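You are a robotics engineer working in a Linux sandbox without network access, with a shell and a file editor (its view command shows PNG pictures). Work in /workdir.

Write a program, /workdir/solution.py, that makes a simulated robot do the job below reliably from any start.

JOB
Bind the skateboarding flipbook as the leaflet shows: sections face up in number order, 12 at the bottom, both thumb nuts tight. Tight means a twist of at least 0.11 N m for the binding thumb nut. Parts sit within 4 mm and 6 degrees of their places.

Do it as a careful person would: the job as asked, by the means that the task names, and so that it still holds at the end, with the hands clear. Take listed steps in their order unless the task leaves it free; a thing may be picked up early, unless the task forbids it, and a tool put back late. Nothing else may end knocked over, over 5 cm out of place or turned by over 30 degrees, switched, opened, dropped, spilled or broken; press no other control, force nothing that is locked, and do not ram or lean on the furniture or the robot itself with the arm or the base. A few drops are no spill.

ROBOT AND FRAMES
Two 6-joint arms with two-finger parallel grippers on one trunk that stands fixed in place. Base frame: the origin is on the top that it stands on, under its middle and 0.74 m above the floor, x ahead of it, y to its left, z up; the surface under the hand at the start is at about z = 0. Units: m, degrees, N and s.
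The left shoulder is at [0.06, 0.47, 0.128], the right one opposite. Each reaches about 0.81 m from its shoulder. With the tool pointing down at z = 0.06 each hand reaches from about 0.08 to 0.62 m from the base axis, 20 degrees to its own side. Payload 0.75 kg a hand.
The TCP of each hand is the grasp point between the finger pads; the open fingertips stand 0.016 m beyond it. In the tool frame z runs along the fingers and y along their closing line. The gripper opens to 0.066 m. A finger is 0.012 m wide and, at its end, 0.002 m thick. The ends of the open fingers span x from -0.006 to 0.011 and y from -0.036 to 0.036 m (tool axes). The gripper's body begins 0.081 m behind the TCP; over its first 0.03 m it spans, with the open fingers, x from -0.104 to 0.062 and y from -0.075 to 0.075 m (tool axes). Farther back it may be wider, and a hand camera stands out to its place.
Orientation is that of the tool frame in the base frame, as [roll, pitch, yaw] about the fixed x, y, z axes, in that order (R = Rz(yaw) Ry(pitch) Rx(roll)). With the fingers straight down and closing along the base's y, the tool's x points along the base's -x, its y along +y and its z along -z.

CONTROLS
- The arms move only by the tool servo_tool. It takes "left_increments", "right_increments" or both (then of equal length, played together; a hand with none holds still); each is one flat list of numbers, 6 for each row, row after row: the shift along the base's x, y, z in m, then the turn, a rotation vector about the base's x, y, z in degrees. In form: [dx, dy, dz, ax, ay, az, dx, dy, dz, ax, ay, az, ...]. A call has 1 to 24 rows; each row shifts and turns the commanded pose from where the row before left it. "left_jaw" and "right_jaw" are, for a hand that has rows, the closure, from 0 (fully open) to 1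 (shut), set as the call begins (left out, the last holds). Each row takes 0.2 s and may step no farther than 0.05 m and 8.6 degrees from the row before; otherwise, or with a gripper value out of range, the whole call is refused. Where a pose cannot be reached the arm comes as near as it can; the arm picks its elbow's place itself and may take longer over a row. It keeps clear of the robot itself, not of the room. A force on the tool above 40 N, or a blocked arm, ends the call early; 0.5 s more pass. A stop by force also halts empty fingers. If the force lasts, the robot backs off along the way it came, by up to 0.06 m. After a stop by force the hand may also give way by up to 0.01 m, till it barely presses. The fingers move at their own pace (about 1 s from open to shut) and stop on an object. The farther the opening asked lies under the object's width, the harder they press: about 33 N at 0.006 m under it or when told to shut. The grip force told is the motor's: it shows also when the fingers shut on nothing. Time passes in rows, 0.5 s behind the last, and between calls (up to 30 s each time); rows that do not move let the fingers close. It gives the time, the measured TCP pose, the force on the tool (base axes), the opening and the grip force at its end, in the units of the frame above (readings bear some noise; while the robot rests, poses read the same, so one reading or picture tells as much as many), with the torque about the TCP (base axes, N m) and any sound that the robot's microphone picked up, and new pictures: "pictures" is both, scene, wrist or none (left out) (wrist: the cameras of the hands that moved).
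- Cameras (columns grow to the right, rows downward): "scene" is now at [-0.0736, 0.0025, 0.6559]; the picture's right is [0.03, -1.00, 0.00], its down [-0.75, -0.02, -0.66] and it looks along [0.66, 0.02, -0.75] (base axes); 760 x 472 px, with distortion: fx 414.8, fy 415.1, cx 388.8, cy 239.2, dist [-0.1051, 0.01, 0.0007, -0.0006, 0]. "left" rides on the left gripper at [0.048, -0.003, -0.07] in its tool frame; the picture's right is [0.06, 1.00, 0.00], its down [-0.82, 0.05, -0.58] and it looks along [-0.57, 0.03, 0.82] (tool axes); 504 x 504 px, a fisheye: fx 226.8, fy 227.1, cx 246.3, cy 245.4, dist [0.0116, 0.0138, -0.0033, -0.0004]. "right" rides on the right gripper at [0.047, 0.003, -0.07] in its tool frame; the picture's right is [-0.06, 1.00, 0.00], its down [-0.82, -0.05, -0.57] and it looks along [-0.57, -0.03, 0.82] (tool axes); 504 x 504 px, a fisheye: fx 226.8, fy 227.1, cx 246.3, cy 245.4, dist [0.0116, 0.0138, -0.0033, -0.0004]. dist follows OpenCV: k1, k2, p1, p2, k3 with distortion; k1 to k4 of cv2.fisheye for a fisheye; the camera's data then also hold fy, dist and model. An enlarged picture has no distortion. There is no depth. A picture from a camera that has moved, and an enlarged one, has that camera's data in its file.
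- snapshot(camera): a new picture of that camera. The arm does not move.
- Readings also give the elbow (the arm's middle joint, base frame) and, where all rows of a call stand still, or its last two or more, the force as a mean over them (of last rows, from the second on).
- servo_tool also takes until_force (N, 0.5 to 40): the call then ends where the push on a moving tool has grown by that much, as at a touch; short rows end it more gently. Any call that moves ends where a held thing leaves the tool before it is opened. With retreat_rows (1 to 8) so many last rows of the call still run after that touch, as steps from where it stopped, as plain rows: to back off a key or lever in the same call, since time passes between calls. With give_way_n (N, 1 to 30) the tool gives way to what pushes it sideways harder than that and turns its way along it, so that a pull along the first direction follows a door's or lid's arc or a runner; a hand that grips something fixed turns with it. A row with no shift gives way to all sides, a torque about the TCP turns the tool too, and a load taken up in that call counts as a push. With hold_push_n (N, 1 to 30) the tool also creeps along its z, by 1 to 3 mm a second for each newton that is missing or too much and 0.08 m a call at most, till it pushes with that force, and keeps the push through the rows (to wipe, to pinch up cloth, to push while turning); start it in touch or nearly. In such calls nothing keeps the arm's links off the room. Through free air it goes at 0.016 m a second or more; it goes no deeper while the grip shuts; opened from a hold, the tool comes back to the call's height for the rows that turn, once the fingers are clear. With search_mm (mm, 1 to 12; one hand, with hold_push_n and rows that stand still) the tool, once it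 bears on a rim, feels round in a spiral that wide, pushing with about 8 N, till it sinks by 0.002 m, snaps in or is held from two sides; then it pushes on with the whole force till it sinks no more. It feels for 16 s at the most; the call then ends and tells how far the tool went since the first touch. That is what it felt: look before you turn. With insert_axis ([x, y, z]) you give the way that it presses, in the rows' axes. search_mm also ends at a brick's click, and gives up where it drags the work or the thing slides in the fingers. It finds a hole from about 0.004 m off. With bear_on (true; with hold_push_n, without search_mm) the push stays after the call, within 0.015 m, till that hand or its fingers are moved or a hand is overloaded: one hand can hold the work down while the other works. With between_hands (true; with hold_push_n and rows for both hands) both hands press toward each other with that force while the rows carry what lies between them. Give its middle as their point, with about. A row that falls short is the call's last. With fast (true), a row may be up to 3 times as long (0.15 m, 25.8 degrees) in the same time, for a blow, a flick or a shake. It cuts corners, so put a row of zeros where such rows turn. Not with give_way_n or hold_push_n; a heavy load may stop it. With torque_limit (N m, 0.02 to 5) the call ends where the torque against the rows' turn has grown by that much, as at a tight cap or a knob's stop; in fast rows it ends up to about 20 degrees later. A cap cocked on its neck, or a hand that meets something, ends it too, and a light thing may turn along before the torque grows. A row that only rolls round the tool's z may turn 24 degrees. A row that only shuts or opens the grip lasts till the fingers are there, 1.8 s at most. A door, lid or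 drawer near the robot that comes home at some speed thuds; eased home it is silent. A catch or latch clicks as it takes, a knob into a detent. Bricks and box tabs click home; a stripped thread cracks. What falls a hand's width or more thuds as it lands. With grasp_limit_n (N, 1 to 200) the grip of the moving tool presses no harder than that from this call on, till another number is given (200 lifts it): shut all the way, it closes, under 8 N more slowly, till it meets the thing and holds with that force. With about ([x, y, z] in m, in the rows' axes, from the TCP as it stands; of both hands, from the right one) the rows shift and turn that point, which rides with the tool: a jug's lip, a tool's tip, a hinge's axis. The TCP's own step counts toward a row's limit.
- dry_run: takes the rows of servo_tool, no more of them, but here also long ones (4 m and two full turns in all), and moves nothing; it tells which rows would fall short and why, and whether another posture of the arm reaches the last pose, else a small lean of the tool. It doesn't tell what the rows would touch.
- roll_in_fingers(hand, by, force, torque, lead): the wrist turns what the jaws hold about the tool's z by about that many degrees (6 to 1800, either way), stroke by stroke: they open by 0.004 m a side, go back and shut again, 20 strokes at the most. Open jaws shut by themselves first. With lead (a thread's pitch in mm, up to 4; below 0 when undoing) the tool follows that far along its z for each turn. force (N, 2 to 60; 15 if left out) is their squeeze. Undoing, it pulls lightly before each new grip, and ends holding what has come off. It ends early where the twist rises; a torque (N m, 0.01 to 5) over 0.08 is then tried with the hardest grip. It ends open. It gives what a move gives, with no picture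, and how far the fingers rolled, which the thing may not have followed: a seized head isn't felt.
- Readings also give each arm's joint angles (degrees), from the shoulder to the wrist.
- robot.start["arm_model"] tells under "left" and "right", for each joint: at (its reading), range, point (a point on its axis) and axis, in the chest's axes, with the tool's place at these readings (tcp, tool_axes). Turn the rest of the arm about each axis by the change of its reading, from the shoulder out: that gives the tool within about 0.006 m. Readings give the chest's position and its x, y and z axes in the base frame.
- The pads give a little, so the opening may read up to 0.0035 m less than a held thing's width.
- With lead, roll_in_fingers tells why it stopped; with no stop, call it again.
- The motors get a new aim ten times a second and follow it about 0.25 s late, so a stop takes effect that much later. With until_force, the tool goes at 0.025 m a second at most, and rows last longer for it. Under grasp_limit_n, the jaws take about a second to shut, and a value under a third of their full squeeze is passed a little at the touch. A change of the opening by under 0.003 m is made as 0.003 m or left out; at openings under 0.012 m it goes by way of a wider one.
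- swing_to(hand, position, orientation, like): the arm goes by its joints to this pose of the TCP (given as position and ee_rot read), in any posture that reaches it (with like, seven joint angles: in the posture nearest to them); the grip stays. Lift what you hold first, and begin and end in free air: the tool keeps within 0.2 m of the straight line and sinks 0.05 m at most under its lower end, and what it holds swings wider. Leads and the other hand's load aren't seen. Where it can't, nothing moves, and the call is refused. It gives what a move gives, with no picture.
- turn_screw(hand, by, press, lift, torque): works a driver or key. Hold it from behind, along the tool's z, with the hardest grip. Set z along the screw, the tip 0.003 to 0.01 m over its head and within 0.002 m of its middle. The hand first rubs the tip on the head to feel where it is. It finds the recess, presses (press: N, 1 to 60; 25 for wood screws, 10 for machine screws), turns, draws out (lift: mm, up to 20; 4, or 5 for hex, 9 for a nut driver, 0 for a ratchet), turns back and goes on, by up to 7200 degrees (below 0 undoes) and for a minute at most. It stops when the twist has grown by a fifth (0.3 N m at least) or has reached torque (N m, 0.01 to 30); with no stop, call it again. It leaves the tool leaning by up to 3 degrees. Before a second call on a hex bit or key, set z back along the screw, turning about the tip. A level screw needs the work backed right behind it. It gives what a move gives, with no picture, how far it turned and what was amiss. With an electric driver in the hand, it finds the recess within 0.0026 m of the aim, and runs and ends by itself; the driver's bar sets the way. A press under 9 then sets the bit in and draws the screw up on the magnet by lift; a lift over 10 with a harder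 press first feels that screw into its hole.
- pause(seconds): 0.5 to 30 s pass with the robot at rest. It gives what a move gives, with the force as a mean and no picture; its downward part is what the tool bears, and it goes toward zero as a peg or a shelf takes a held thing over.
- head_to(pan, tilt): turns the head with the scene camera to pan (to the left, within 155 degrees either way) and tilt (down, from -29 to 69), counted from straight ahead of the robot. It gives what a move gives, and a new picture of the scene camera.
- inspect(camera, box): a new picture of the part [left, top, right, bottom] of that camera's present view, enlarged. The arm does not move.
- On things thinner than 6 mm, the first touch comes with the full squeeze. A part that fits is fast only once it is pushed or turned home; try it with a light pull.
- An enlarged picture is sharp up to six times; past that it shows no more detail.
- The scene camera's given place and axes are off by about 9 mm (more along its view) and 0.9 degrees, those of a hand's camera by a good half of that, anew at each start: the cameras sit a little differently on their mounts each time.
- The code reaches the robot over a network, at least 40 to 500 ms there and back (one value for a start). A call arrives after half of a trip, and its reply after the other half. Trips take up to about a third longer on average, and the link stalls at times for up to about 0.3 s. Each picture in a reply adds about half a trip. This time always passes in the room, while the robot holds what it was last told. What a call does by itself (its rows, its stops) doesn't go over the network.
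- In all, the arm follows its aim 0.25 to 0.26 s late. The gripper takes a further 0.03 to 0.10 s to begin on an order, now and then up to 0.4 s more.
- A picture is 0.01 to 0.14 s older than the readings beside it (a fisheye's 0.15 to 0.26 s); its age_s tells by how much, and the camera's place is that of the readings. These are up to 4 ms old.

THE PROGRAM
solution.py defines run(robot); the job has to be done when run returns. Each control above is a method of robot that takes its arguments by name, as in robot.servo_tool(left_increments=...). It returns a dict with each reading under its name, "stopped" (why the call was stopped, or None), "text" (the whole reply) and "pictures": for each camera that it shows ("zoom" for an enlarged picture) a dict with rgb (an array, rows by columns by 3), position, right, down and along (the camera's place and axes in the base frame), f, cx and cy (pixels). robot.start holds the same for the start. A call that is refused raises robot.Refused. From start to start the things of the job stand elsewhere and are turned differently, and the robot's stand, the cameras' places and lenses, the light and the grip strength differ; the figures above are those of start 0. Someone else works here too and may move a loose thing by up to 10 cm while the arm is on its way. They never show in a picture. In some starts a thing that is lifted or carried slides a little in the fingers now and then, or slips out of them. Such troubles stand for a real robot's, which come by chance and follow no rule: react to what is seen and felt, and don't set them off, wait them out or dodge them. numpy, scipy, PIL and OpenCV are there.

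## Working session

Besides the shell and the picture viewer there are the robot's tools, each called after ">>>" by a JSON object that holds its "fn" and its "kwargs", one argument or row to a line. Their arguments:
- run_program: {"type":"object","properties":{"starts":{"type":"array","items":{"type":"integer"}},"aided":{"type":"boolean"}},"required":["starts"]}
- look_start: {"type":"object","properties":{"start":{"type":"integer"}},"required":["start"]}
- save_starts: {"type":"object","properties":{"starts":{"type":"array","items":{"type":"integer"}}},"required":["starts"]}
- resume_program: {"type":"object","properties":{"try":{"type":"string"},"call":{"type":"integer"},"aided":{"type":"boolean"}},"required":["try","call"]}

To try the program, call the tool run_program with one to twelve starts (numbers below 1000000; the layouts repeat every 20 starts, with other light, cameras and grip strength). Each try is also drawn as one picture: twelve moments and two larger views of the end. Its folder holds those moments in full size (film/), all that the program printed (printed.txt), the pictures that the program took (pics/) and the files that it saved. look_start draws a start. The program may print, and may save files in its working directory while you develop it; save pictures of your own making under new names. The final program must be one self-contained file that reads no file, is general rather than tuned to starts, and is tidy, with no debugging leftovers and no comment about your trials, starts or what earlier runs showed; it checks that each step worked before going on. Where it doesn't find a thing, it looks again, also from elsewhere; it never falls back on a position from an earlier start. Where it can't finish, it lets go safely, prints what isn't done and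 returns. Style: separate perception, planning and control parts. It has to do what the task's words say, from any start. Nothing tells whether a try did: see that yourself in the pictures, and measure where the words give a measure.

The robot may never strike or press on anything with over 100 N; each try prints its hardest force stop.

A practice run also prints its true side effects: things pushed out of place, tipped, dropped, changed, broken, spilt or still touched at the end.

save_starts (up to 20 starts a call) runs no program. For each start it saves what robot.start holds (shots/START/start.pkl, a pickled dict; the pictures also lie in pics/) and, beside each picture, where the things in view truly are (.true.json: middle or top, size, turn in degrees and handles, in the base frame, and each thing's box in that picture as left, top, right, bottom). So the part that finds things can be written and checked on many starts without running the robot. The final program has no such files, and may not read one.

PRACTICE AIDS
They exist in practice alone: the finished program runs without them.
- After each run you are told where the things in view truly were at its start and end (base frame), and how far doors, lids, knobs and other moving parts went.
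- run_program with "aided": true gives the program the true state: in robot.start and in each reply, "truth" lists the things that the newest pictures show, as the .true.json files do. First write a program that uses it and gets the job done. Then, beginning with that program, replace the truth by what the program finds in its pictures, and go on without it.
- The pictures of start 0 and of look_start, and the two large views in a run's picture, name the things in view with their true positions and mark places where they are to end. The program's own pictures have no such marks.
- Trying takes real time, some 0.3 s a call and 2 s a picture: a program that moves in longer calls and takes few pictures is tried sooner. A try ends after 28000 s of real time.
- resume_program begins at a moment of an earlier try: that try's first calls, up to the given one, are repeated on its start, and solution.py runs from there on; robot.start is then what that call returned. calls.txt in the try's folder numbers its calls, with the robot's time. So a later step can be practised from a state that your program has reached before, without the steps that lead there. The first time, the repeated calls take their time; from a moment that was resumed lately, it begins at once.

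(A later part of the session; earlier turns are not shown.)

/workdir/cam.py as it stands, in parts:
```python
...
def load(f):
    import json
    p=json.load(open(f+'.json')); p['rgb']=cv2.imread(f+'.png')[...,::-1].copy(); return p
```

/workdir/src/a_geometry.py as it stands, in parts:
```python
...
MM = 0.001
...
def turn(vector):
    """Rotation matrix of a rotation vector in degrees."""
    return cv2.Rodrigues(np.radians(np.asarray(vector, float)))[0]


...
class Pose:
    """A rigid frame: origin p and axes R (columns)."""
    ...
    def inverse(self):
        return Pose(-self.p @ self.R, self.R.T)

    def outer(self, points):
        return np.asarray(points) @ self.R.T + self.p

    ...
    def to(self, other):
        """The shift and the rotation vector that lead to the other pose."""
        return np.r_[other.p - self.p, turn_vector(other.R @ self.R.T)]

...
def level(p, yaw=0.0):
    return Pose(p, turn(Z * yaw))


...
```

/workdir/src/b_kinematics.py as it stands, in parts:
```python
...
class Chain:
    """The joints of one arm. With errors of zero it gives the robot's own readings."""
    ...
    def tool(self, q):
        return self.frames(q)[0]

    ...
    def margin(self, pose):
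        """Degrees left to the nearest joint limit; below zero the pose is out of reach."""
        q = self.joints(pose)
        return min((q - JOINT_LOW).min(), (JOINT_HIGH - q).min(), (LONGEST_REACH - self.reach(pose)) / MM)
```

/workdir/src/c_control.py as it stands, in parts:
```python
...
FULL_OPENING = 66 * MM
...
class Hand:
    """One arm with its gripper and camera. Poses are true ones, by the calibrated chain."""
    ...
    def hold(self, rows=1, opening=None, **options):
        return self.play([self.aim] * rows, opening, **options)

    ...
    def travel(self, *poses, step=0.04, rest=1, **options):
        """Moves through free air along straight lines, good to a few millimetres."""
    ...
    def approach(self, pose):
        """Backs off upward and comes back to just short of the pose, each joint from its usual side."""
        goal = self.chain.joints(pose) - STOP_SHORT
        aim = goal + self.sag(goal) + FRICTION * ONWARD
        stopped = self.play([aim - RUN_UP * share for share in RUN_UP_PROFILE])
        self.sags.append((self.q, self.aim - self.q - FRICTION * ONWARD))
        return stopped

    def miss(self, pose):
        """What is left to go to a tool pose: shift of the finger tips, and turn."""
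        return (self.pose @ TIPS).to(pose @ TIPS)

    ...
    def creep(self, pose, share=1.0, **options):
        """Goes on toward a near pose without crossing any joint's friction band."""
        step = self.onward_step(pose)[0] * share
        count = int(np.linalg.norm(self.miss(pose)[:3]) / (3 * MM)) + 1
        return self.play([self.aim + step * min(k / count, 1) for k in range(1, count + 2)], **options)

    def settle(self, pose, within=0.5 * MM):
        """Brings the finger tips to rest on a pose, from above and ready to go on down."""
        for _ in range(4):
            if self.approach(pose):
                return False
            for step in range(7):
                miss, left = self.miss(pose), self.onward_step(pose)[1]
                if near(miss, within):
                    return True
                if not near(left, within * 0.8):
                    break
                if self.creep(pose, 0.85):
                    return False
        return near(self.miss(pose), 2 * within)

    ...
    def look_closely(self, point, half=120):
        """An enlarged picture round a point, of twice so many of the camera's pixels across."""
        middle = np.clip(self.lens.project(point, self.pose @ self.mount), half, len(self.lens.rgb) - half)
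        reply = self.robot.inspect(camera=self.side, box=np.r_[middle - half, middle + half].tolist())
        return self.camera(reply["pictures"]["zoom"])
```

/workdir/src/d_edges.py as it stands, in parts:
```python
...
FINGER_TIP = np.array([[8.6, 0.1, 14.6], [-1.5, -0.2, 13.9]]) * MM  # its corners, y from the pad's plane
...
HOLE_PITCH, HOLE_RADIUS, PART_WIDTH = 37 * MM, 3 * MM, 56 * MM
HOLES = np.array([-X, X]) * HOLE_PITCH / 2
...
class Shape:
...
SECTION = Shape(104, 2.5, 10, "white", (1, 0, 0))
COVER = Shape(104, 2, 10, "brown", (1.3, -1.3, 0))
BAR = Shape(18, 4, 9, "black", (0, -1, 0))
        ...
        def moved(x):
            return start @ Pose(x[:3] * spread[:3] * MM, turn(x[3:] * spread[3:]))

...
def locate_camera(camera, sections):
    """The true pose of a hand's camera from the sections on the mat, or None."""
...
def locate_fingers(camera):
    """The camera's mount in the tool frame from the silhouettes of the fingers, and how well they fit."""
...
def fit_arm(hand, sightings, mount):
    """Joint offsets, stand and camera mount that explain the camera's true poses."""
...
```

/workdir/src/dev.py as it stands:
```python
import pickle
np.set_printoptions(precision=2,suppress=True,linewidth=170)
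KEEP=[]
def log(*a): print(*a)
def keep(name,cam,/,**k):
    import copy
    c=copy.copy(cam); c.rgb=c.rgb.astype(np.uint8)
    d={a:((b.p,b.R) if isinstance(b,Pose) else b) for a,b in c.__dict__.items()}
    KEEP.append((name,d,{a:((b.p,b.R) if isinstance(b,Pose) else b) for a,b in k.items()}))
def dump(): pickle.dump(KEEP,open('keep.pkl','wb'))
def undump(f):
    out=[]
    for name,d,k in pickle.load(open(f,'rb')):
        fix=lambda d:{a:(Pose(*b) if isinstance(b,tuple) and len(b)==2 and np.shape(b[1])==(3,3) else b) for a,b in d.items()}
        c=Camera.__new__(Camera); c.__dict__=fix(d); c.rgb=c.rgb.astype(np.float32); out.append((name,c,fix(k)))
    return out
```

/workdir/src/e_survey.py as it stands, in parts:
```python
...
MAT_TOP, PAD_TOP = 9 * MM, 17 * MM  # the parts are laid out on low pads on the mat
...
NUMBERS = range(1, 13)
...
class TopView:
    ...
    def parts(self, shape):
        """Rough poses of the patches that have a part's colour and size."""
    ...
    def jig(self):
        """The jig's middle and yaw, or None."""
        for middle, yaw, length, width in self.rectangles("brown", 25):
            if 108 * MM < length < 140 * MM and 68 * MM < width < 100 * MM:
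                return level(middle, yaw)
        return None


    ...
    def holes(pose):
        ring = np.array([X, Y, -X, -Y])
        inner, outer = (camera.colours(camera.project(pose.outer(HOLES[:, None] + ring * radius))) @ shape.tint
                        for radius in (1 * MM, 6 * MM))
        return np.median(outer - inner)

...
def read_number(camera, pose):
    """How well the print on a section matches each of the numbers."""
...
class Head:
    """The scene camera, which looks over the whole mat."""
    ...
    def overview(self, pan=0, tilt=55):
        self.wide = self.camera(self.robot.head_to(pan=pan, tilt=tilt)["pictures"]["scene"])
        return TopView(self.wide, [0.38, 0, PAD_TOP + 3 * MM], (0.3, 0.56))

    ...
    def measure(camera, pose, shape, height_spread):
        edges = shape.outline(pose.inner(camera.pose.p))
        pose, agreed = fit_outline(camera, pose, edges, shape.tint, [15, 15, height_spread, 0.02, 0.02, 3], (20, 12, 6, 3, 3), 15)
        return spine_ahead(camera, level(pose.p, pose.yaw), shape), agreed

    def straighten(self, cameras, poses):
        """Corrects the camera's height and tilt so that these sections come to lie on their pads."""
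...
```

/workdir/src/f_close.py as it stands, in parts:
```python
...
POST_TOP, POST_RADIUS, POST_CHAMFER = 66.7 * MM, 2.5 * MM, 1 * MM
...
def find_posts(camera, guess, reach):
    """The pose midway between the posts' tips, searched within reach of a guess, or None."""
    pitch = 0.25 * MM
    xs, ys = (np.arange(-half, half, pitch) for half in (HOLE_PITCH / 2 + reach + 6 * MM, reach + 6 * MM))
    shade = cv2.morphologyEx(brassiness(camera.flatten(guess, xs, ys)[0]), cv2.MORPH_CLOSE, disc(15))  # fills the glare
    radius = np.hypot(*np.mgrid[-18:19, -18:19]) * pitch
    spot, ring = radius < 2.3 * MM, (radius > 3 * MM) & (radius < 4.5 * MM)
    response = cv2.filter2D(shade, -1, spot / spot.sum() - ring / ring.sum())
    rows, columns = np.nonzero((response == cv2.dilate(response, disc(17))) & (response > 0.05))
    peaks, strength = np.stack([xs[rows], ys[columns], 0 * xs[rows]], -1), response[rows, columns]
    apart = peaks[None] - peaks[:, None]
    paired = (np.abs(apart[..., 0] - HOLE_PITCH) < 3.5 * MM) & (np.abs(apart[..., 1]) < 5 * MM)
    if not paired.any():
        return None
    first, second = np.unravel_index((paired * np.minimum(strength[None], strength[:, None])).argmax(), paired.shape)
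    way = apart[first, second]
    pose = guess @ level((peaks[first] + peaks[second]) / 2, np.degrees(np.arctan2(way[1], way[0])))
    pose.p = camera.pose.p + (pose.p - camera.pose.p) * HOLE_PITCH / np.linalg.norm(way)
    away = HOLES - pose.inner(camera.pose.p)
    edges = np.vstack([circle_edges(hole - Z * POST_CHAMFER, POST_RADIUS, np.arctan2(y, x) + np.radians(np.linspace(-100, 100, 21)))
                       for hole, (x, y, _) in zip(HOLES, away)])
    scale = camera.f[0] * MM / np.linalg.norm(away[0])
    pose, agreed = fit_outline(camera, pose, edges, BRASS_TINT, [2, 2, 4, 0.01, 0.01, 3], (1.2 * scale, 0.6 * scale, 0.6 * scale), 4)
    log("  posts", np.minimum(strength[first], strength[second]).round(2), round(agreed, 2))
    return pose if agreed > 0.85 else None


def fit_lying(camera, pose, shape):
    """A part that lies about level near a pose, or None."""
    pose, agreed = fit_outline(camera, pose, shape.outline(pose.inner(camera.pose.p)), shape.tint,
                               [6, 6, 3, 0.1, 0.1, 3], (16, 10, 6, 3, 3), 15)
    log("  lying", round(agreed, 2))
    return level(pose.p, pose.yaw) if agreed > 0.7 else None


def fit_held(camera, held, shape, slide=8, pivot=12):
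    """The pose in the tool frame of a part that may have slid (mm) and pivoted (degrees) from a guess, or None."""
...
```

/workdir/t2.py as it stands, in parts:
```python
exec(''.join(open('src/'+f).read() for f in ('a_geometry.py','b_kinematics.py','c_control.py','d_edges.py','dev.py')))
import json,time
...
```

```bash
cd /workdir; python3 - <<'E'
s=open('src/c_control.py').read()
s=s.replace('''    def settle(self''','''    def sink(self, pose, push=5 * MM, **options):
        """Creeps down to a pose; where something bears the tool, it leads by at most so much."""
        lead = 0.0
        for _ in range(5):
            gap = -self.miss(pose)[2]
            if gap < 0.6 * MM or lead > push or self.creep(pose, **options):
                break
            lead = max(0.0, lead - self.miss(pose)[2])
        return -self.miss(pose)[2]

    def settle(self''')
open('src/c_control.py','w').write(s)
s=open('src/f_close.py').read()
s=s.replace("return pose if agreed > 0.85 else None","return pose if agreed > 0.75 else None")
open('src/f_close.py','w').write(s)
E
cat > src/g_plan.py <<'E'
# ---------------------------------------------------------------- planning

LEAN = 20  # degrees by which the fingers point away from their own shoulder
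GRIP_DEPTH = 7.5 * MM  # of the fingers' lowest corner under a part's top
CARRY_HEIGHT = 100 * MM
JIG_FLOOR, JIG_RIM = 25 * MM, 31 * MM
CALIBRATION_VIEWS = (  # ahead of and outward from the mat's middle, height, lean, yaw
    (0, 0.3, 0.09, 20, 0), (0, 0.25, 0.14, 20, 0), (0.09, 0.19, 0.11, 25, 0), (-0.09, 0.25, 0.13, 10, -60),
    (-0.09, 0.2, 0.1, 0, 0), (-0.07, 0.1, 0.13, 0, 0), (-0.07, 0.1, 0.13, 20, 0))


def attitude(hand, lean, yaw=0.0):
    """Fingers down and closing along x, with the camera on the side away from the shoulder."""
    s = hand.chain.sign
    return turn(Z * yaw) @ turn(X * s * lean) @ np.array([[0, s, 0], [s, 0, 0], [0, 0, -1.0]])


def parking_pose(hand):
    return Pose([0.28, -0.36 * hand.chain.sign, 0.22], attitude(hand, 10))


def calibration_poses(hand, middle):
    out = -hand.chain.sign
    return [Pose([middle[0] + ahead, middle[1] + out * aside, z], attitude(hand, lean, yaw * out))
            for ahead, aside, z, lean, yaw in CALIBRATION_VIEWS]


def grip_pose(hand, part, lean=LEAN, depth=GRIP_DEPTH):
    """The tool pose that takes a flat part by its long edges, in line with its holes."""
    corners = FINGER_TIP * [1, 0, 1] @ attitude(hand, lean).T
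    return part @ Pose([0, -corners[:, 1].mean(), -depth - corners[:, 2].min()], attitude(hand, lean))


def finger_height(tool):
    return tool.outer(FINGER_TIP * [1, 0, 1])[:, 2].min()


def at_height(tool, height):
    return tool.moved(Z * (height - finger_height(tool)))


def choose_grip(hands, part, posts):
    """The hand and lean that reach both the part and the posts with most to spare."""
    def merit(choice):
        hand, lean = choice
        poses = [grip_pose(hand, pose, lean) for pose in (part, posts)]
        spare = min(hand.chain.margin(pose) for pose in poses + [at_height(pose, CARRY_HEIGHT) for pose in poses])
        return min(spare, 8) - 0.1 * abs(lean - LEAN) - 5 * np.linalg.norm(part.p - hand.chain.shoulder)

    return max(((hand, lean) for hand in hands for lean in (0, 10, 20, 30)), key=merit)


E
cat > src/h_job.py <<'E'
# ---------------------------------------------------------------- the job

class Unfinished(Exception):
    pass


class Part:
    def __init__(self, name, shape, number=None):
        self.name, self.shape, self.number, self.pose = name, shape, number, None


class Binder:
    def __init__(self, robot):
        self.head = Head(robot)
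        self.hands = [Hand(robot, "left"), Hand(robot, "right")]
        self.parts = [Part(f"section {n}", SECTION, n) for n in reversed(NUMBERS)]
        self.parts += [Part("front cover", COVER), Part("spine bar", BAR)]
        self.stack_top = JIG_FLOOR
        self.busy = set(self.hands)
        self.posts = {}  # as each hand sees them

    def park(self, but=None):
        for hand in self.hands:
            if hand in self.busy and hand is not but:
                hand.travel(at_height(hand.pose, max(finger_height(hand.pose), CARRY_HEIGHT)), parking_pose(hand))
        self.busy = {but}

    def hover(self, hand, pose):
        """Takes a hand across at carrying height and down to a pose."""
        self.park(but=hand)
        hand.travel(*[at_height(p, max(finger_height(p), CARRY_HEIGHT)) for p in (hand.pose, pose)], pose, rest=2)

    def survey(self):
        self.park()
        head = self.head
        rough = head.overview().parts(SECTION)
        cameras = [head.look_closely(pose.outer(SECTION.middle)) for pose in rough]
        view = head.straighten(cameras, rough)
        better = view.parts(SECTION)
        poses = [head.measure(c, min(better, key=lambda q: np.linalg.norm(q.p - p.p)), SECTION, 0.01)[0] for c, p in zip(cameras, rough)]
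        scores = np.array([read_number(c, p) for c, p in zip(cameras, poses)])
        for found, number in zip(*linear_sum_assignment(-scores)):
            self.parts[11 - number].pose = poses[found]
        for part in self.parts[12:]:
            pose = view.parts(part.shape)[0]
            pose.p[2] = PAD_TOP + part.shape.thickness
            part.pose = head.measure(head.look_closely(pose.outer(part.shape.middle)), pose, part.shape, 0.01)[0]
        self.nuts = view.nuts()
        self.jig = level([*view.jig().outer(-SECTION.middle)[:2], POST_TOP], np.median([p.yaw for p in poses]))

    def calibrate(self, hand):
        sections = [part.pose for part in self.parts if part.shape is SECTION]
        sightings, mounts = [], []
        self.park(but=hand)
        for pose in calibration_poses(hand, np.mean([p.outer(SECTION.middle) for p in sections], 0)):
            hand.travel(pose, rest=2)
            camera = hand.look()
            mount, agreed = locate_fingers(camera)
            if agreed > 0.8:
                mounts.append(hand.told_mount.to(mount))
            place = locate_camera(camera, sections)
            if place is not None:
                sightings.append((camera.q, place))
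        hand.chain, hand.mount = fit_arm(hand, sightings, hand.told_mount.moved(*np.split(np.median(mounts, 0), 2)))
        hand.travel(grip_pose(hand, self.jig.moved([0, -0.02, 0.025])), rest=2)
        self.posts[hand] = find_posts(hand.look_closely(self.jig.p), self.jig, 20 * MM)
        log("posts", hand.side, self.jig.to(self.posts[hand]) / UNITS)

    def pick(self, hand, part, lean):
        """Takes a part up. Returns its pose in the tool frame, or None."""
        self.hover(hand, grip_pose(hand, part.pose, lean).moved(Z * 35 * MM))
        camera = hand.look()
        pose = fit_lying(camera, part.pose, part.shape)
        if pose is None:
            keep("absent", camera, part=part.pose, name=part.name)
            return None
        log("card", part.pose.to(pose) / UNITS)
        part.pose = pose
        grip = grip_pose(hand, pose, lean)
        hand.settle(grip.moved(Z * 10 * MM), 1.2 * MM)
        hand.sink(grip)
        log("down", hand.miss(grip) / UNITS)
        hand.hold(6, opening=0, grasp_limit_n=15)
        held = hand.pose.inverse() @ pose
        if abs(hand.opening - PART_WIDTH) < 3 * MM and not hand.travel(at_height(grip, CARRY_HEIGHT), rest=2):
            camera = hand.look()
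            keep("lifted", camera, held=held, name=part.name)
            return fit_held(camera, held, part.shape, 12, 36)
        return None

    def thread(self, hand, part, held):
        """Lowers a held part over the posts and lets it go. Returns whether it came so far."""
        shape = part.shape

        def tool_for(clearance, aside=0.0):
            return self.posts[hand] @ Pose([0, aside, shape.thickness + clearance]) @ held.inverse()

        def look():
            camera = hand.look_closely((hand.pose @ held).p)
            keep("look", camera, held=held, name=part.name, posts=self.posts[hand])
            return camera, fit_held(camera, held, shape)

        self.hover(hand, tool_for(20 * MM, -22 * MM))
        for attempt in range(6):
            hand.approach(tool_for(5 * MM, -22 * MM))
            camera, held = look()
            if held is None:
                return False
            posts = find_posts(camera, self.posts[hand], 5 * MM)
            if posts is not None and abs(posts.p[2] - self.posts[hand].p[2]) < 3 * MM:
                log("posts", self.posts[hand].to(posts) / UNITS, posts.p / MM)
                self.posts[hand] = level(posts.p + Z * 0.6 * (self.posts[hand].p - posts.p), posts.yaw)
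            hand.travel(tool_for(14 * MM), rest=0)
            ok = hand.settle(tool_for(3 * MM))
            log("over", ok, hand.miss(tool_for(3 * MM)) / UNITS)
            hand.sink(tool_for(-4.5 * MM))
            log("on", hand.miss(tool_for(-4.5 * MM)) / UNITS, hand.reply[hand.side + "_contact_force"])
            camera, held = look()
            if held is None:
                return False
            sunk = self.posts[hand].p[2] + shape.thickness - (camera.tool @ held).outer(HOLES)[:, 2]
            log("sunk", sunk / MM, tr(part.name))
            if sunk.min() > 2.2 * MM:
                hand.sink(at_height(hand.pose, max(JIG_RIM, self.stack_top + 1.5 * MM)), 0)
                hand.hold(4, opening=FULL_OPENING)
                return True
            log("RETRY")
            hand.travel(hand.pose.moved(Z * 20 * MM), step=8 * MM)
            hand.travel(tool_for(20 * MM, -22 * MM), rest=0)
        return False

    def stack(self, part):
        hand, lean = choose_grip(self.hands, part.pose, self.jig)
        log("==", part.name, hand.side, lean, watch.n, watch.clock)
        watch.held = part.name
        held = self.pick(hand, part, lean)
        if held is None or not self.thread(hand, part, held):
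            log("LOST", hand.opening, tr(part.name))
            keep("lost", hand.look())
            raise Unfinished(part.name)
        self.stack_top += part.shape.thickness
        hand.travel(at_height(hand.pose, CARRY_HEIGHT), rest=2)
        camera = hand.look()
        keep("done", camera, name=part.name, posts=self.posts[hand], top=self.stack_top)
        log("done", tr(part.name))


def run(robot):
    watch(robot)
    binder = Binder(robot)
    try:
        binder.survey()
        for hand in binder.hands:
            binder.calibrate(hand)
        for part in binder.parts:
            binder.stack(part)
        binder.park()
        save_state(binder)
    except Unfinished as error:
        print("Not done:", error)
    finally:
        dump()
E
cat >> src/dev.py <<'E'
UNITS=np.array([MM,MM,MM,1,1,1])
WORDS='one two three four five six seven eight nine ten eleven twelve'.split()
SEEN={}
def short(n):
    return 'section %d'%(WORDS.index(n.split()[-1])+1) if n.startswith('card section') else n
def watch(robot):
    for name in ('servo_tool','snapshot','inspect','head_to','roll_in_fingers','pause'):
        def wrap(f,name=name):
            def g(**k):
                r=f(**k); watch.n+=1; watch.clock=r.get('clock',watch.clock)
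                if r.get('sound') : log('SOUND',watch.n,r['sound'])
                if r.get('stopped'): log('STOPPED',watch.n,r['stopped'])
                nuts=[]; moved=[]
                for t in r.get('truth') or []:
                    n=short(t['name'])
                    if 'nut' in n: nuts.append(t); continue
                    o=SEEN.get(n)
                    if o is not None and n!=watch.held and np.linalg.norm(np.array(o['centre'])-t['centre'])>.0035: moved.append((n,o['centre'],t['centre'],t['yaw'],t['tilt']))
                    SEEN[n]=t
                if moved: log('MOVED',watch.n,len(moved),*moved[0])
                if nuts: watch.nuts=[(t['centre'],t['yaw'],t['tilt']) for t in nuts]
                return r
            return g
        setattr(robot,name,wrap(getattr(robot,name)))
    watch.n=0; watch.held=None; watch.clock=0; watch.nuts=[]
def tr(name):
    t=SEEN.get(name); return t and (t['centre'],t['yaw'],t['tilt'])
def save_state(b):
    P=lambda p:(p.p.tolist(),p.R.tolist())
    d=dict(n=watch.n,jig=P(b.jig),nuts=[list(map(float,n)) for n in b.nuts],corr=P(b.head.correction),top=b.stack_top,
      hands=[dict(errors=h.chain.errors.tolist(),aim=h.aim.tolist(),sags=[(a.tolist(),c.tolist()) for a,c in h.sags],told=P(h.told_mount),mount=P(h.mount),posts=P(b.posts[h])) for h in b.hands])
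    open('state.txt','w').write(repr(d)); log('STATE',watch.n)
def load_state(b,d):
    b.jig=Pose(*d['jig']); b.nuts=[np.array(n) for n in d['nuts']]; b.head.correction=Pose(*d['corr']); b.stack_top=d['top']; b.busy=set()
    for h,e in zip(b.hands,d['hands']):
        h.chain=Chain(h.side,e['errors']); h.aim=np.array(e['aim']); h.sags=[(np.array(a),np.array(c)) for a,c in e['sags']]
        h.look(); h.told_mount=Pose(*e['told']); h.mount=Pose(*e['mount']); b.posts[h]=Pose(*e['posts'])
E
cat > mk.sh <<'E'
#!/bin/bash
cd /workdir/src && cat a_geometry.py b_kinematics.py c_control.py d_edges.py e_survey.py f_close.py g_plan.py h_job.py dev.py "$@" > ../solution.py
E
python3 - <<'E'
s=open('/workdir/src/dev.py').read()
s=s.replace("def log(*a): print(*a)","LOG=[]\ndef log(*a): LOG.append(' '.join(str(x) for x in a))")
s=s.replace("def dump(): pickle.dump(KEEP,open('keep.pkl','wb'))","def dump():\n    pickle.dump(KEEP,open('keep.pkl','wb')); open('log.txt','w').write('\\n'.join(LOG)+'\\n')")
open('/workdir/src/dev.py','w').write(s)
E
cat > devall.py <<'E'
exec(''.join(open('/workdir/src/'+f).read() for f in ('a_geometry.py','b_kinematics.py','c_control.py','d_edges.py','e_survey.py','f_close.py','g_plan.py','h_job.py','dev.py')))
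from mos import mos
def log(*a): print(*a)
def bgr(c,name=''):
    im=np.ascontiguousarray(np.clip(c.rgb[...,::-1],0,255).astype(np.uint8)); cv2.putText(im,name,(3,16),0,.55,(0,0,255),1); return im
E
./mk.sh; python3 -c "
import solution,pickle
print([k for k in pickle.load(open('shots/0/start.pkl','rb'))])"
```

```text
['stopped', 'text', 'clock', 'left_position', 'left_ee_rot', 'left_contact_force', 'left_ft_torque', 'left_grip_width', 'left_gripper_force', 'left_joint angles', 'left_elbow', 'right_position', 'right_ee_rot', 'right_contact_force', 'right_ft_torque', 'right_grip_width', 'right_gripper_force', 'right_joint angles', 'right_elbow', 'chest position', 'chest axes', 'head pan, tilt', 'pictures', 'arm_model']
```

>>> {"fn": "run_program", "kwargs": {
  "starts": [0,1,2,3,4,5,6,7],
  "aided": true
}}

```text
start 0: the program ran to its end; ended at 622 s after 441 calls; force stops 0; side effects: none; picture: runs/013_start0/film.png
truly, at the start (base frame, m): card section one middle [0.385, -0.22, 0.018], turned -90.0 degrees; card section two middle [0.275, 0.12, 0.018], turned -90.0 degrees; card section three middle [0.495, -0.355, 0.018], turned -90.0 degrees; card section four middle [0.385, 0.255, 0.018], turned -90.0 degrees; card section five middle [0.495, 0.255, 0.018], turned -90.0 degrees; card section six middle [0.275, -0.355, 0.018], turned -90.0 degrees; card section seven middle [0.275, 0.255, 0.018], turned -90.0 degrees; card section eight middle [0.495, -0.22, 0.018], turned -90.0 degrees; card section nine middle [0.385, 0.12, 0.018], turned -90.0 degrees; card section ten middle [0.495, 0.12, 0.018], turned -90.0 degrees; card section eleven middle [0.275, -0.22, 0.018], turned -90.0 degrees; card section twelve middle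 [0.385, -0.355, 0.018], turned -90.0 degrees; front cover middle [0.495, -0.05, 0.018], turned -90.0 degrees; spine bar middle [0.41, 0.005, 0.019], turned -90.0 degrees; binding thumb nut middle [0.419, -0.07, 0.016], turned -164.0 degrees; binding thumb nut middle [0.344, -0.142, 0.016], turned -50.0 degrees
truly, at the end (base frame, m): card section one middle [0.311, -0.049, 0.054], turned -89.0 degrees; card section two middle [0.311, -0.049, 0.051], turned -89.0 degrees; card section three middle [0.311, -0.049, 0.049], turned -89.0 degrees; card section four middle [0.311, -0.049, 0.046], turned -89.0 degrees; card section five middle [0.31, -0.049, 0.044], turned -89.0 degrees; card section six middle [0.31, -0.05, 0.041], turned -91.0 degrees; card section seven middle [0.311, -0.049, 0.039], turned -90.0 degrees; card section eight middle [0.31, -0.05, 0.036], turned -90.0 degrees; card section nine middle [0.311, -0.049, 0.034], turned -89.0 degrees; card section ten middle [0.311, -0.049, 0.031], turned -89.0 degrees; card section eleven middle [0.311, -0.049, 0.029], turned -90.0 degrees; card section twelve middle [0.311, -0.05, 0.026], turned -90.0 degrees; front cover middle [0.31, -0.049, 0.056], turned -90.0 degrees; spine bar middle [0.31, -0.007, 0.059], turned -90.0 degrees; binding thumb nut middle [0.419, -0.07, 0.016], turned -164.0 degrees; binding thumb nut middle [0.344, -0.142, 0.016], turned -50.0 degrees

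start 1: the program ran to its end; ended at 654 s after 423 calls; force stops 0; side effects: none; picture: runs/013_start1/film.png
truly, at the start (base frame, m): card section one middle [0.385, -0.22, 0.018], turned -90.0 degrees; card section two middle [0.275, 0.12, 0.018], turned -90.0 degrees; card section three middle [0.495, -0.355, 0.018], turned -90.0 degrees; card section four middle [0.385, 0.255, 0.018], turned -90.0 degrees; card section five middle [0.495, 0.255, 0.018], turned -90.0 degrees; card section six middle [0.275, -0.355, 0.018], turned -90.0 degrees; card section seven middle [0.275, 0.255, 0.018], turned -90.0 degrees; card section eight middle [0.495, -0.22, 0.018], turned -90.0 degrees; card section nine middle [0.385, 0.12, 0.018], turned -90.0 degrees; card section ten middle [0.495, 0.12, 0.018], turned -90.0 degrees; card section eleven middle [0.275, -0.22, 0.018], turned -90.0 degrees; card section twelve middle [0.385, -0.355, 0.018], turned -90.0 degrees; front cover middle [0.495, -0.05, 0.018], turned -90.0 degrees; spine bar middle [0.41, 0.005, 0.019], turned -90.0 degrees; binding thumb nut middle [0.387, -0.041, 0.016], turned 140.0 degrees; binding thumb nut middle [0.37, -0.137, 0.016], turned 107.0 degrees
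truly, at the end (base frame, m): card section one middle [0.31, -0.049, 0.054], turned -90.0 degrees; card section two middle [0.311, -0.05, 0.051], turned -89.0 degrees; card section three middle [0.311, -0.049, 0.049], turned -90.0 degrees; card section four middle [0.312, -0.049, 0.046], turned -89.0 degrees; card section five middle [0.312, -0.049, 0.044], turned -89.0 degrees; card section six middle [0.31, -0.05, 0.041], turned -91.0 degrees; card section seven middle [0.312, -0.049, 0.039], turned -89.0 degrees; card section eight middle [0.312, -0.049, 0.036], turned -89.0 degrees; card section nine middle [0.31, -0.049, 0.034], turned -90.0 degrees; card section ten middle [0.311, -0.049, 0.031], turned -90.0 degrees; card section eleven middle [0.311, -0.049, 0.029], turned -90.0 degrees; card section twelve middle [0.311, -0.05, 0.026], turned -90.0 degrees; front cover middle [0.31, -0.049, 0.056], turned -90.0 degrees; spine bar middle [0.41, 0.005, 0.019], turned -90.0 degrees; binding thumb nut middle [0.387, -0.041, 0.016], turned 140.0 degrees; binding thumb nut middle [0.37, -0.137, 0.016], turned 107.0 degrees
Not done: spine bar

start 2: the program ran to its end; ended at 553 s after 369 calls; force stops 0; side effects: none; picture: runs/013_start2/film.png
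truly, at the start (base frame, m): card section one middle [0.385, -0.17, 0.018], turned -90.0 degrees; card section two middle [0.275, 0.17, 0.018], turned -90.0 degrees; card section three middle [0.495, -0.305, 0.018], turned -90.0 degrees; card section four middle [0.385, 0.305, 0.018], turned -90.0 degrees; card section five middle [0.495, 0.305, 0.018], turned -90.0 degrees; card section six middle [0.275, -0.305, 0.018], turned -90.0 degrees; card section seven middle [0.275, 0.305, 0.018], turned -90.0 degrees; card section eight middle [0.495, -0.17, 0.018], turned -90.0 degrees; card section nine middle [0.385, 0.17, 0.018], turned -90.0 degrees; card section ten middle [0.495, 0.17, 0.018], turned -90.0 degrees; card section eleven middle [0.275, -0.17, 0.018], turned -90.0 degrees; card section twelve middle [0.385, -0.305, 0.018], turned -90.0 degrees; front cover middle [0.495, 0.0, 0.018], turned -90.0 degrees; spine bar middle [0.41, 0.055, 0.019], turned -90.0 degrees; binding thumb nut middle [0.378, 0.017, 0.016], turned 121.0 degrees; binding thumb nut middle [0.372, -0.022, 0.016], turned 47.0 degrees
truly, at the end (base frame, m): card section one middle [0.31, 0.0, 0.054], turned -90.0 degrees; card section two middle [0.311, 0.0, 0.051], turned -90.0 degrees; card section three middle [0.311, 0.0, 0.049], turned -89.0 degrees; card section four middle [0.311, 0.0, 0.046], turned -89.0 degrees; card section five middle [0.311, 0.0, 0.044], turned -89.0 degrees; card section six middle [0.31, -0.001, 0.041], turned -90.0 degrees; card section seven middle [0.311, 0.0, 0.039], turned -89.0 degrees; card section eight middle [0.312, 0.0, 0.036], turned -89.0 degrees; card section nine middle [0.311, 0.0, 0.034], turned -89.0 degrees; card section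 ten middle [0.311, 0.0, 0.031], turned -89.0 degrees; card section eleven middle [0.31, 0.0, 0.029], turned -90.0 degrees; card section twelve middle [0.311, 0.0, 0.026], turned -90.0 degrees; front cover middle [0.31, -0.001, 0.056], turned -90.0 degrees; spine bar middle [0.41, 0.055, 0.019], turned -90.0 degrees; binding thumb nut middle [0.378, 0.017, 0.016], turned 121.0 degrees; binding thumb nut middle [0.372, -0.022, 0.016], turned 47.0 degrees
Not done: spine bar

start 3: the program ran to its end; ended at 594 s after 436 calls; force stops 0; side effects: none; picture: runs/013_start3/film.png
truly, at the start (base frame, m): card section one middle [0.385, -0.22, 0.018], turned -90.0 degrees; card section two middle [0.275, 0.12, 0.018], turned -90.0 degrees; card section three middle [0.495, -0.355, 0.018], turned -90.0 degrees; card section four middle [0.385, 0.255, 0.018], turned -90.0 degrees; card section five middle [0.495, 0.255, 0.018], turned -90.0 degrees; card section six middle [0.275, -0.355, 0.018], turned -90.0 degrees; card section seven middle [0.275, 0.255, 0.018], turned -90.0 degrees; card section eight middle [0.495, -0.22, 0.018], turned -90.0 degrees; card section nine middle [0.385, 0.12, 0.018], turned -90.0 degrees; card section ten middle [0.495, 0.12, 0.018], turned -90.0 degrees; card section eleven middle [0.275, -0.22, 0.018], turned -90.0 degrees; card section twelve middle [0.385, -0.355, 0.018], turned -90.0 degrees; front cover middle [0.495, -0.05, 0.018], turned -90.0 degrees; spine bar middle [0.41, 0.005, 0.019], turned -90.0 degrees; binding thumb nut middle [0.41, -0.055, 0.016], turned -90.0 degrees; binding thumb nut middle [0.366, -0.075, 0.016], turned -30.0 degrees
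truly, at the end (base frame, m): card section one middle [0.311, -0.049, 0.054], turned -90.0 degrees; card section two middle [0.311, -0.049, 0.051], turned -90.0 degrees; card section three middle [0.31, -0.049, 0.049], turned -90.0 degrees; card section four middle [0.31, -0.049, 0.046], turned -90.0 degrees; card section five middle [0.31, -0.05, 0.044], turned -91.0 degrees; card section six middle [0.309, -0.049, 0.041], turned -92.0 degrees; card section seven middle [0.31, -0.05, 0.039], turned -91.0 degrees; card section eight middle [0.31, -0.05, 0.036], turned -91.0 degrees; card section nine middle [0.31, -0.05, 0.034], turned -91.0 degrees; card section ten middle [0.311, -0.049, 0.031], turned -89.0 degrees; card section eleven middle [0.311, -0.049, 0.029], turned -90.0 degrees; card section twelve middle [0.311, -0.049, 0.026], turned -90.0 degrees; front cover middle [0.31, -0.049, 0.056], turned -90.0 degrees; spine bar middle [0.41, 0.005, 0.019], turned -90.0 degrees; binding thumb nut middle [0.41, -0.055, 0.016], turned -90.0 degrees; binding thumb nut middle [0.366, -0.075, 0.016], turned -30.0 degrees
Not done: spine bar

start 4: the program ran to its end; ended at 893 s after 554 calls; force stops 0; side effects: none; picture: runs/013_start4/film.png
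truly, at the start (base frame, m): card section one middle [0.385, -0.22, 0.018], turned -90.0 degrees; card section two middle [0.275, 0.12, 0.018], turned -90.0 degrees; card section three middle [0.495, -0.355, 0.018], turned -90.0 degrees; card section four middle [0.385, 0.255, 0.018], turned -90.0 degrees; card section five middle [0.495, 0.255, 0.018], turned -90.0 degrees; card section six middle [0.275, -0.355, 0.018], turned -90.0 degrees; card section seven middle [0.275, 0.255, 0.018], turned -90.0 degrees; card section eight middle [0.495, -0.22, 0.018], turned -90.0 degrees; card section nine middle [0.385, 0.12, 0.018], turned -90.0 degrees; card section ten middle [0.495, 0.12, 0.018], turned -90.0 degrees; card section eleven middle [0.275, -0.22, 0.018], turned -90.0 degrees; card section twelve middle [0.385, -0.355, 0.018], turned -90.0 degrees; front cover middle [0.495, -0.05, 0.018], turned -90.0 degrees; spine bar middle [0.41, 0.005, 0.019], turned -90.0 degrees; binding thumb nut middle [0.419, -0.074, 0.016], turned -46.0 degrees; binding thumb nut middle [0.359, -0.136, 0.016], turned 12.0 degrees
truly, at the end (base frame, m): card section one middle [0.311, -0.049, 0.054], turned -90.0 degrees; card section two middle [0.311, -0.049, 0.051], turned -90.0 degrees; card section three middle [0.31, -0.049, 0.049], turned -91.0 degrees; card section four middle [0.312, -0.049, 0.046], turned -89.0 degrees; card section five middle [0.312, -0.049, 0.044], turned -89.0 degrees; card section six middle [0.31, -0.049, 0.041], turned -91.0 degrees; card section seven middle [0.311, -0.049, 0.039], turned -89.0 degrees; card section eight middle [0.309, -0.049, 0.036], turned -92.0 degrees; card section nine middle [0.309, -0.049, 0.034], turned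 -92.0 degrees; card section ten middle [0.31, -0.049, 0.031], turned -90.0 degrees; card section eleven middle [0.31, -0.049, 0.029], turned -90.0 degrees; card section twelve middle [0.311, -0.049, 0.026], turned -90.0 degrees; front cover middle [0.31, -0.049, 0.056], turned -90.0 degrees; spine bar middle [0.31, -0.007, 0.059], turned -91.0 degrees; binding thumb nut middle [0.419, -0.074, 0.016], turned -46.0 degrees; binding thumb nut middle [0.359, -0.136, 0.016], turned 12.0 degrees

start 5: the program ran to its end; ended at 631 s after 451 calls; force stops 0; side effects: none; picture: runs/013_start5/film.png
truly, at the start (base frame, m): card section one middle [0.385, -0.22, 0.018], turned -90.0 degrees; card section two middle [0.275, 0.12, 0.018], turned -90.0 degrees; card section three middle [0.495, -0.355, 0.018], turned -90.0 degrees; card section four middle [0.385, 0.255, 0.018], turned -90.0 degrees; card section five middle [0.495, 0.255, 0.018], turned -90.0 degrees; card section six middle [0.275, -0.355, 0.018], turned -90.0 degrees; card section seven middle [0.275, 0.255, 0.018], turned -90.0 degrees; card section eight middle [0.495, -0.22, 0.018], turned -90.0 degrees; card section nine middle [0.385, 0.12, 0.018], turned -90.0 degrees; card section ten middle [0.495, 0.12, 0.018], turned -90.0 degrees; card section eleven middle [0.275, -0.22, 0.018], turned -90.0 degrees; card section twelve middle [0.385, -0.355, 0.018], turned -90.0 degrees; front cover middle [0.495, -0.05, 0.018], turned -90.0 degrees; spine bar middle [0.41, 0.005, 0.019], turned -90.0 degrees; binding thumb nut middle [0.401, -0.063, 0.016], turned -61.0 degrees; binding thumb nut middle [0.387, -0.109, 0.016], turned -49.0 degrees
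truly, at the end (base frame, m): card section one middle [0.31, -0.049, 0.054], turned -90.0 degrees; card section three middle [0.31, -0.049, 0.049], turned -90.0 degrees; card section four middle [0.311, -0.049, 0.046], turned -90.0 degrees; card section five middle [0.31, -0.049, 0.044], turned -90.0 degrees; card section six middle [0.311, -0.049, 0.041], turned -89.0 degrees; card section seven middle [0.311, -0.049, 0.039], turned -89.0 degrees; card section eight middle [0.31, -0.049, 0.036], turned -89.0 degrees; card section nine middle [0.309, -0.049, 0.034], turned -91.0 degrees; card section ten middle [0.31, -0.049, 0.031], turned -90.0 degrees; card section eleven middle [0.31, -0.049, 0.029], turned -90.0 degrees; card section twelve middle [0.31, -0.049, 0.026], turned -90.0 degrees; front cover middle [0.309, -0.049, 0.056], turned -90.0 degrees; spine bar middle [0.31, -0.007, 0.059], turned -90.0 degrees; binding thumb nut middle [0.401, -0.063, 0.016], turned -61.0 degrees; binding thumb nut middle [0.387, -0.109, 0.016], turned -49.0 degrees; yellow t-shirt middle [0.419, -0.583, 0.034], its own corners (two of the hem, then the upper outer ends) [[0.488, -0.583, 0.002], [0.431, -0.583, 0.001], [0.391, -0.489, 0.001], [0.478, -0.665, 0.005]], the middle of its top edge [0.328, -0.578, 0.002], 21% lying open

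start 6: the program ran to its end; ended at 747 s after 416 calls; force stops 0; side effects: none; picture: runs/013_start6/film.png
truly, at the start (base frame, m): card section one middle [0.385, -0.22, 0.018], turned -90.0 degrees; card section two middle [0.275, 0.12, 0.018], turned -90.0 degrees; card section three middle [0.495, -0.355, 0.018], turned -90.0 degrees; card section four middle [0.385, 0.255, 0.018], turned -90.0 degrees; card section five middle [0.495, 0.255, 0.018], turned -90.0 degrees; card section six middle [0.275, -0.355, 0.018], turned -90.0 degrees; card section seven middle [0.275, 0.255, 0.018], turned -90.0 degrees; card section eight middle [0.495, -0.22, 0.018], turned -90.0 degrees; card section nine middle [0.385, 0.12, 0.018], turned -90.0 degrees; card section ten middle [0.495, 0.12, 0.018], turned -90.0 degrees; card section eleven middle [0.275, -0.22, 0.018], turned -90.0 degrees; card section twelve middle [0.385, -0.355, 0.018], turned -90.0 degrees; front cover middle [0.495, -0.05, 0.018], turned -90.0 degrees; spine bar middle [0.41, 0.005, 0.019], turned -90.0 degrees; binding thumb nut middle [0.375, -0.028, 0.016], turned 16.0 degrees; binding thumb nut middle [0.333, -0.172, 0.016], turned -165.0 degrees
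truly, at the end (base frame, m): card section one middle [0.311, -0.049, 0.054], turned -89.0 degrees; card section two middle [0.312, -0.05, 0.051], turned -88.0 degrees; card section three middle [0.311, -0.05, 0.049], turned -90.0 degrees; card section four middle [0.311, -0.05, 0.046], turned -90.0 degrees; card section five middle [0.311, -0.05, 0.044], turned -90.0 degrees; card section six middle [0.309, -0.05, 0.041], turned -91.0 degrees; card section seven middle [0.309, -0.05, 0.039], turned -91.0 degrees; card section eight middle [0.311, -0.049, 0.036], turned -91.0 degrees; card section nine middle [0.311, -0.05, 0.034], turned -89.0 degrees; card section ten middle [0.311, -0.05, 0.031], turned -89.0 degrees; card section eleven middle [0.311, -0.049, 0.029], turned -90.0 degrees; card section twelve middle [0.31, -0.05, 0.026], turned -90.0 degrees; front cover middle [0.311, -0.05, 0.056], turned -89.0 degrees; spine bar middle [0.41, 0.005, 0.019], turned -90.0 degrees; binding thumb nut middle [0.375, -0.028, 0.016], turned 16.0 degrees; binding thumb nut middle [0.333, -0.172, 0.016], turned -165.0 degrees
Not done: spine bar

start 7: the program ran to its end; ended at 282 s after 179 calls; force stops 0; side effects: none; picture: runs/013_start7/film.png
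truly, at the start (base frame, m): card section one middle [0.285, -0.17, 0.018], turned -90.0 degrees; card section two middle [0.175, 0.17, 0.018], turned -90.0 degrees; card section three middle [0.395, -0.305, 0.018], turned -90.0 degrees; card section four middle [0.285, 0.305, 0.018], turned -90.0 degrees; card section five middle [0.395, 0.305, 0.018], turned -90.0 degrees; card section six middle [0.175, -0.305, 0.018], turned -90.0 degrees; card section seven middle [0.175, 0.305, 0.018], turned -90.0 degrees; card section eight middle [0.395, -0.17, 0.018], turned -90.0 degrees; card section nine middle [0.285, 0.17, 0.018], turned -90.0 degrees; card section ten middle [0.395, 0.17, 0.018], turned -90.0 degrees; card section eleven middle [0.175, -0.17, 0.018], turned -90.0 degrees; card section twelve middle [0.285, -0.305, 0.018], turned -90.0 degrees; front cover middle [0.395, 0.0, 0.018], turned -90.0 degrees; spine bar middle [0.31, 0.055, 0.019], turned -90.0 degrees; binding thumb nut middle [0.294, 0.019, 0.016], turned 139.0 degrees; binding thumb nut middle [0.332, -0.047, 0.016], turned 137.0 degrees
truly, at the end (base frame, m): card section one middle [0.285, -0.17, 0.018], turned -90.0 degrees; card section two middle [0.175, 0.17, 0.018], turned -90.0 degrees; card section three middle [0.395, -0.305, 0.018], turned -90.0 degrees; card section four middle [0.285, 0.305, 0.018], turned -90.0 degrees; card section five middle [0.395, 0.305, 0.018], turned -90.0 degrees; card section six middle [0.175, -0.305, 0.018], turned -90.0 degrees; card section seven middle [0.175, 0.305, 0.018], turned -90.0 degrees; card section eight middle [0.208, 0.0, 0.037], turned -91.0 degrees; card section nine middle [0.21, 0.001, 0.034], turned -89.0 degrees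; card section ten middle [0.21, 0.001, 0.031], turned -89.0 degrees; card section eleven middle [0.209, 0.0, 0.029], turned -90.0 degrees; card section twelve middle [0.209, 0.0, 0.026], turned -90.0 degrees; front cover middle [0.395, 0.0, 0.018], turned -90.0 degrees; spine bar middle [0.31, 0.055, 0.019], turned -90.0 degrees; binding thumb nut middle [0.294, 0.019, 0.016], turned 139.0 degrees; binding thumb nut middle [0.332, -0.047, 0.016], turned 137.0 degrees
Not done: section 7
```

```bash
cd /workdir; for s in 0 1 2 3 4 5 6 7; do echo "-- $s: retries $(grep -c RETRY runs/013_start$s/log.txt) overfail $(grep -c 'over False' runs/013_start$s/log.txt)"; grep "MOVED\|STOPPED\|SOUND\|LOST\|STATE" runs/013_start$s/log.txt | cut -c1-200; done; for s in 1 2 7; do echo; tail -8 runs/013_start$s/log.txt | cut -c1-160; done; sed -n '/== spine/,$p' runs/013_start0/log.txt | cut -c1-160
```

```text
-- 0: retries 0 overfail 1
STATE 441
-- 1: retries 0 overfail 0
LOST 0.0658 ([0.41, 0.005, 0.019], -90.0, 0)
-- 2: retries 0 overfail 0
LOST 0.0657 ([0.41, 0.055, 0.019], -90.0, 0)
-- 3: retries 1 overfail 1
LOST 0.0656 ([0.41, 0.005, 0.019], -90.0, 0)
-- 4: retries 4 overfail 2
MOVED 503 1 front cover [0.31, -0.048, 0.057] [0.311, -0.048, 0.074] -90.0 0
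MOVED 504 1 front cover [0.311, -0.048, 0.074] [0.313, -0.067, 0.069] -91.0 11
MOVED 505 1 front cover [0.313, -0.067, 0.069] [0.315, -0.067, 0.064] -90.0 12
MOVED 507 1 front cover [0.315, -0.067, 0.064] [0.314, -0.047, 0.065] -91.0 10
MOVED 516 1 front cover [0.31, -0.047, 0.063] [0.312, -0.044, 0.075] -89.0 8
MOVED 517 1 front cover [0.312, -0.044, 0.075] [0.31, -0.047, 0.065] -90.0 7
MOVED 524 1 front cover [0.309, -0.047, 0.063] [0.313, -0.045, 0.075] -89.0 8
MOVED 525 1 front cover [0.313, -0.045, 0.075] [0.309, -0.048, 0.065] -90.0 7
MOVED 529 1 front cover [0.308, -0.048, 0.064] [0.308, -0.046, 0.084] -91.0 5
MOVED 530 1 front cover [0.308, -0.046, 0.084] [0.306, -0.069, 0.085] -90.0 1
MOVED 531 1 front cover [0.306, -0.069, 0.085] [0.311, -0.07, 0.082] -90.0 2
MOVED 533 1 front cover [0.311, -0.07, 0.082] [0.311, -0.049, 0.08] -91.0 0
MOVED 534 1 front cover [0.311, -0.049, 0.08] [0.316, -0.051, 0.079] -91.0 1
MOVED 535 1 front cover [0.316, -0.051, 0.079] [0.31, -0.047, 0.069] -91.0 0
MOVED 537 1 front cover [0.309, -0.048, 0.067] [0.313, -0.045, 0.08] -90.0 1
MOVED 538 1 front cover [0.313, -0.045, 0.08] [0.308, -0.05, 0.069] -91.0 0
MOVED 541 1 front cover [0.308, -0.049, 0.066] [0.313, -0.047, 0.081] -89.0 1
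MOVED 542 1 front cover [0.313, -0.047, 0.081] [0.308, -0.048, 0.069] -91.0 1
MOVED 543 1 front cover [0.308, -0.048, 0.069] [0.308, -0.05, 0.066] -91.0 0
MOVED 544 1 front cover [0.308, -0.05, 0.066] [0.314, -0.046, 0.081] -89.0 1
MOVED 545 1 front cover [0.314, -0.046, 0.081] [0.309, -0.049, 0.068] -91.0 1
MOVED 548 1 front cover [0.309, -0.049, 0.067] [0.309, -0.049, 0.062] -91.0 0
MOVED 551 1 front cover [0.309, -0.049, 0.061] [0.31, -0.049, 0.056] -90.0 0
STATE 554
-- 5: retries 2 overfail 1
STATE 451
-- 6: retries 0 overfail 1
MOVED 344 5 section 4 [0.309, -0.05, 0.046] [0.312, -0.05, 0.049] -90.0 7
MOVED 345 4 section 4 [0.312, -0.05, 0.049] [0.31, -0.05, 0.046] -91.0 0
MOVED 388 3 section 2 [0.309, -0.049, 0.051] [0.313, -0.049, 0.055] -90.0 8
MOVED 389 2 section 2 [0.313, -0.049, 0.055] [0.311, -0.049, 0.051] -89.0 0
LOST 0.0657 ([0.41, 0.005, 0.019], -90.0, 0)
-- 7: retries 0 overfail 0
LOST 0.0 ([0.175, 0.305, 0.018], -90.0, 0)

over True [-0.06  0.04  0.04 -0.07  0.26  0.13]
on [-0.14 -0.08 -0.81  0.35  0.02  0.28] [-2.7, -6.1, 6.7]
  held 0.76 [-0.08 -0.03  0.25  0.14 -0.54 -0.09]
sunk [4.01 4.09] ([0.31, -0.049, 0.064], -91.0, 1)
done ([0.31, -0.049, 0.056], -90.0, 0)
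== spine bar left 20 419 645.7
  lying 0.59
LOST 0.0658 ([0.41, 0.005, 0.019], -90.0, 0)

over True [ 0.1  -0.01  0.33 -0.09  0.15 -0.1 ]
on [ 0.11  0.79  0.    0.12  0.14 -0.2 ] [0.7, 0.1, 8.3]
  held 0.82 [-0.07  0.    0.13 -0.2   0.02 -0.13]
sunk [4.99 5.07] ([0.31, -0.001, 0.062], -90.0, 0)
done ([0.31, -0.001, 0.056], -90.0, 0)
== spine bar left 20 366 550.1
  lying 0.48
LOST 0.0657 ([0.41, 0.055, 0.019], -90.0, 0)

  held 0.83 [ 0.03 -0.03  0.14 -0.4  -0.24 -0.09]
sunk [7.25 6.94] ([0.209, 0.0, 0.061], -91.0, 1)
done ([0.208, 0.0, 0.037], -91.0, 0)
== section 7 left 20 169 265.5
  lying 1.0
card [-0.23  0.99 -2.16  0.    0.   -0.21]
down [  1.42   4.72 -48.07   0.72   0.52   0.61]
LOST 0.0 ([0.175, 0.305, 0.018], -90.0, 0)
== spine bar right 20 405 572.8
  lying 0.75
card [ 0.13  1.38  1.54  0.    0.   -0.14]
down [ 0.11  0.26 -0.59  0.37 -0.05  0.38]
  held 0.97 [-0.31 -0.9   0.52 -0.04 -1.31  0.86]
  held 0.85 [-0.03 -0.01 -0.08  0.21  0.65 -0.04]
  posts 0.19 1.0
posts [ 0.46  0.43  0.7  -0.    0.    0.32] [302.83 -10.56  67.33]
over True [-0.19 -0.01 -0.26 -0.26 -0.2   0.04]
on [ 0.19 -0.41  0.45 -0.13  0.19  0.25] [1.4, 3.4, 8.7]
  held 0.8 [ 0.02  0.24  0.27 -0.26 -2.96 -0.15]
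sunk [5.45 5.09] ([0.31, -0.007, 0.063], -90.0, 1)
done ([0.31, -0.007, 0.059], -90.0, 0)
STATE 441
```

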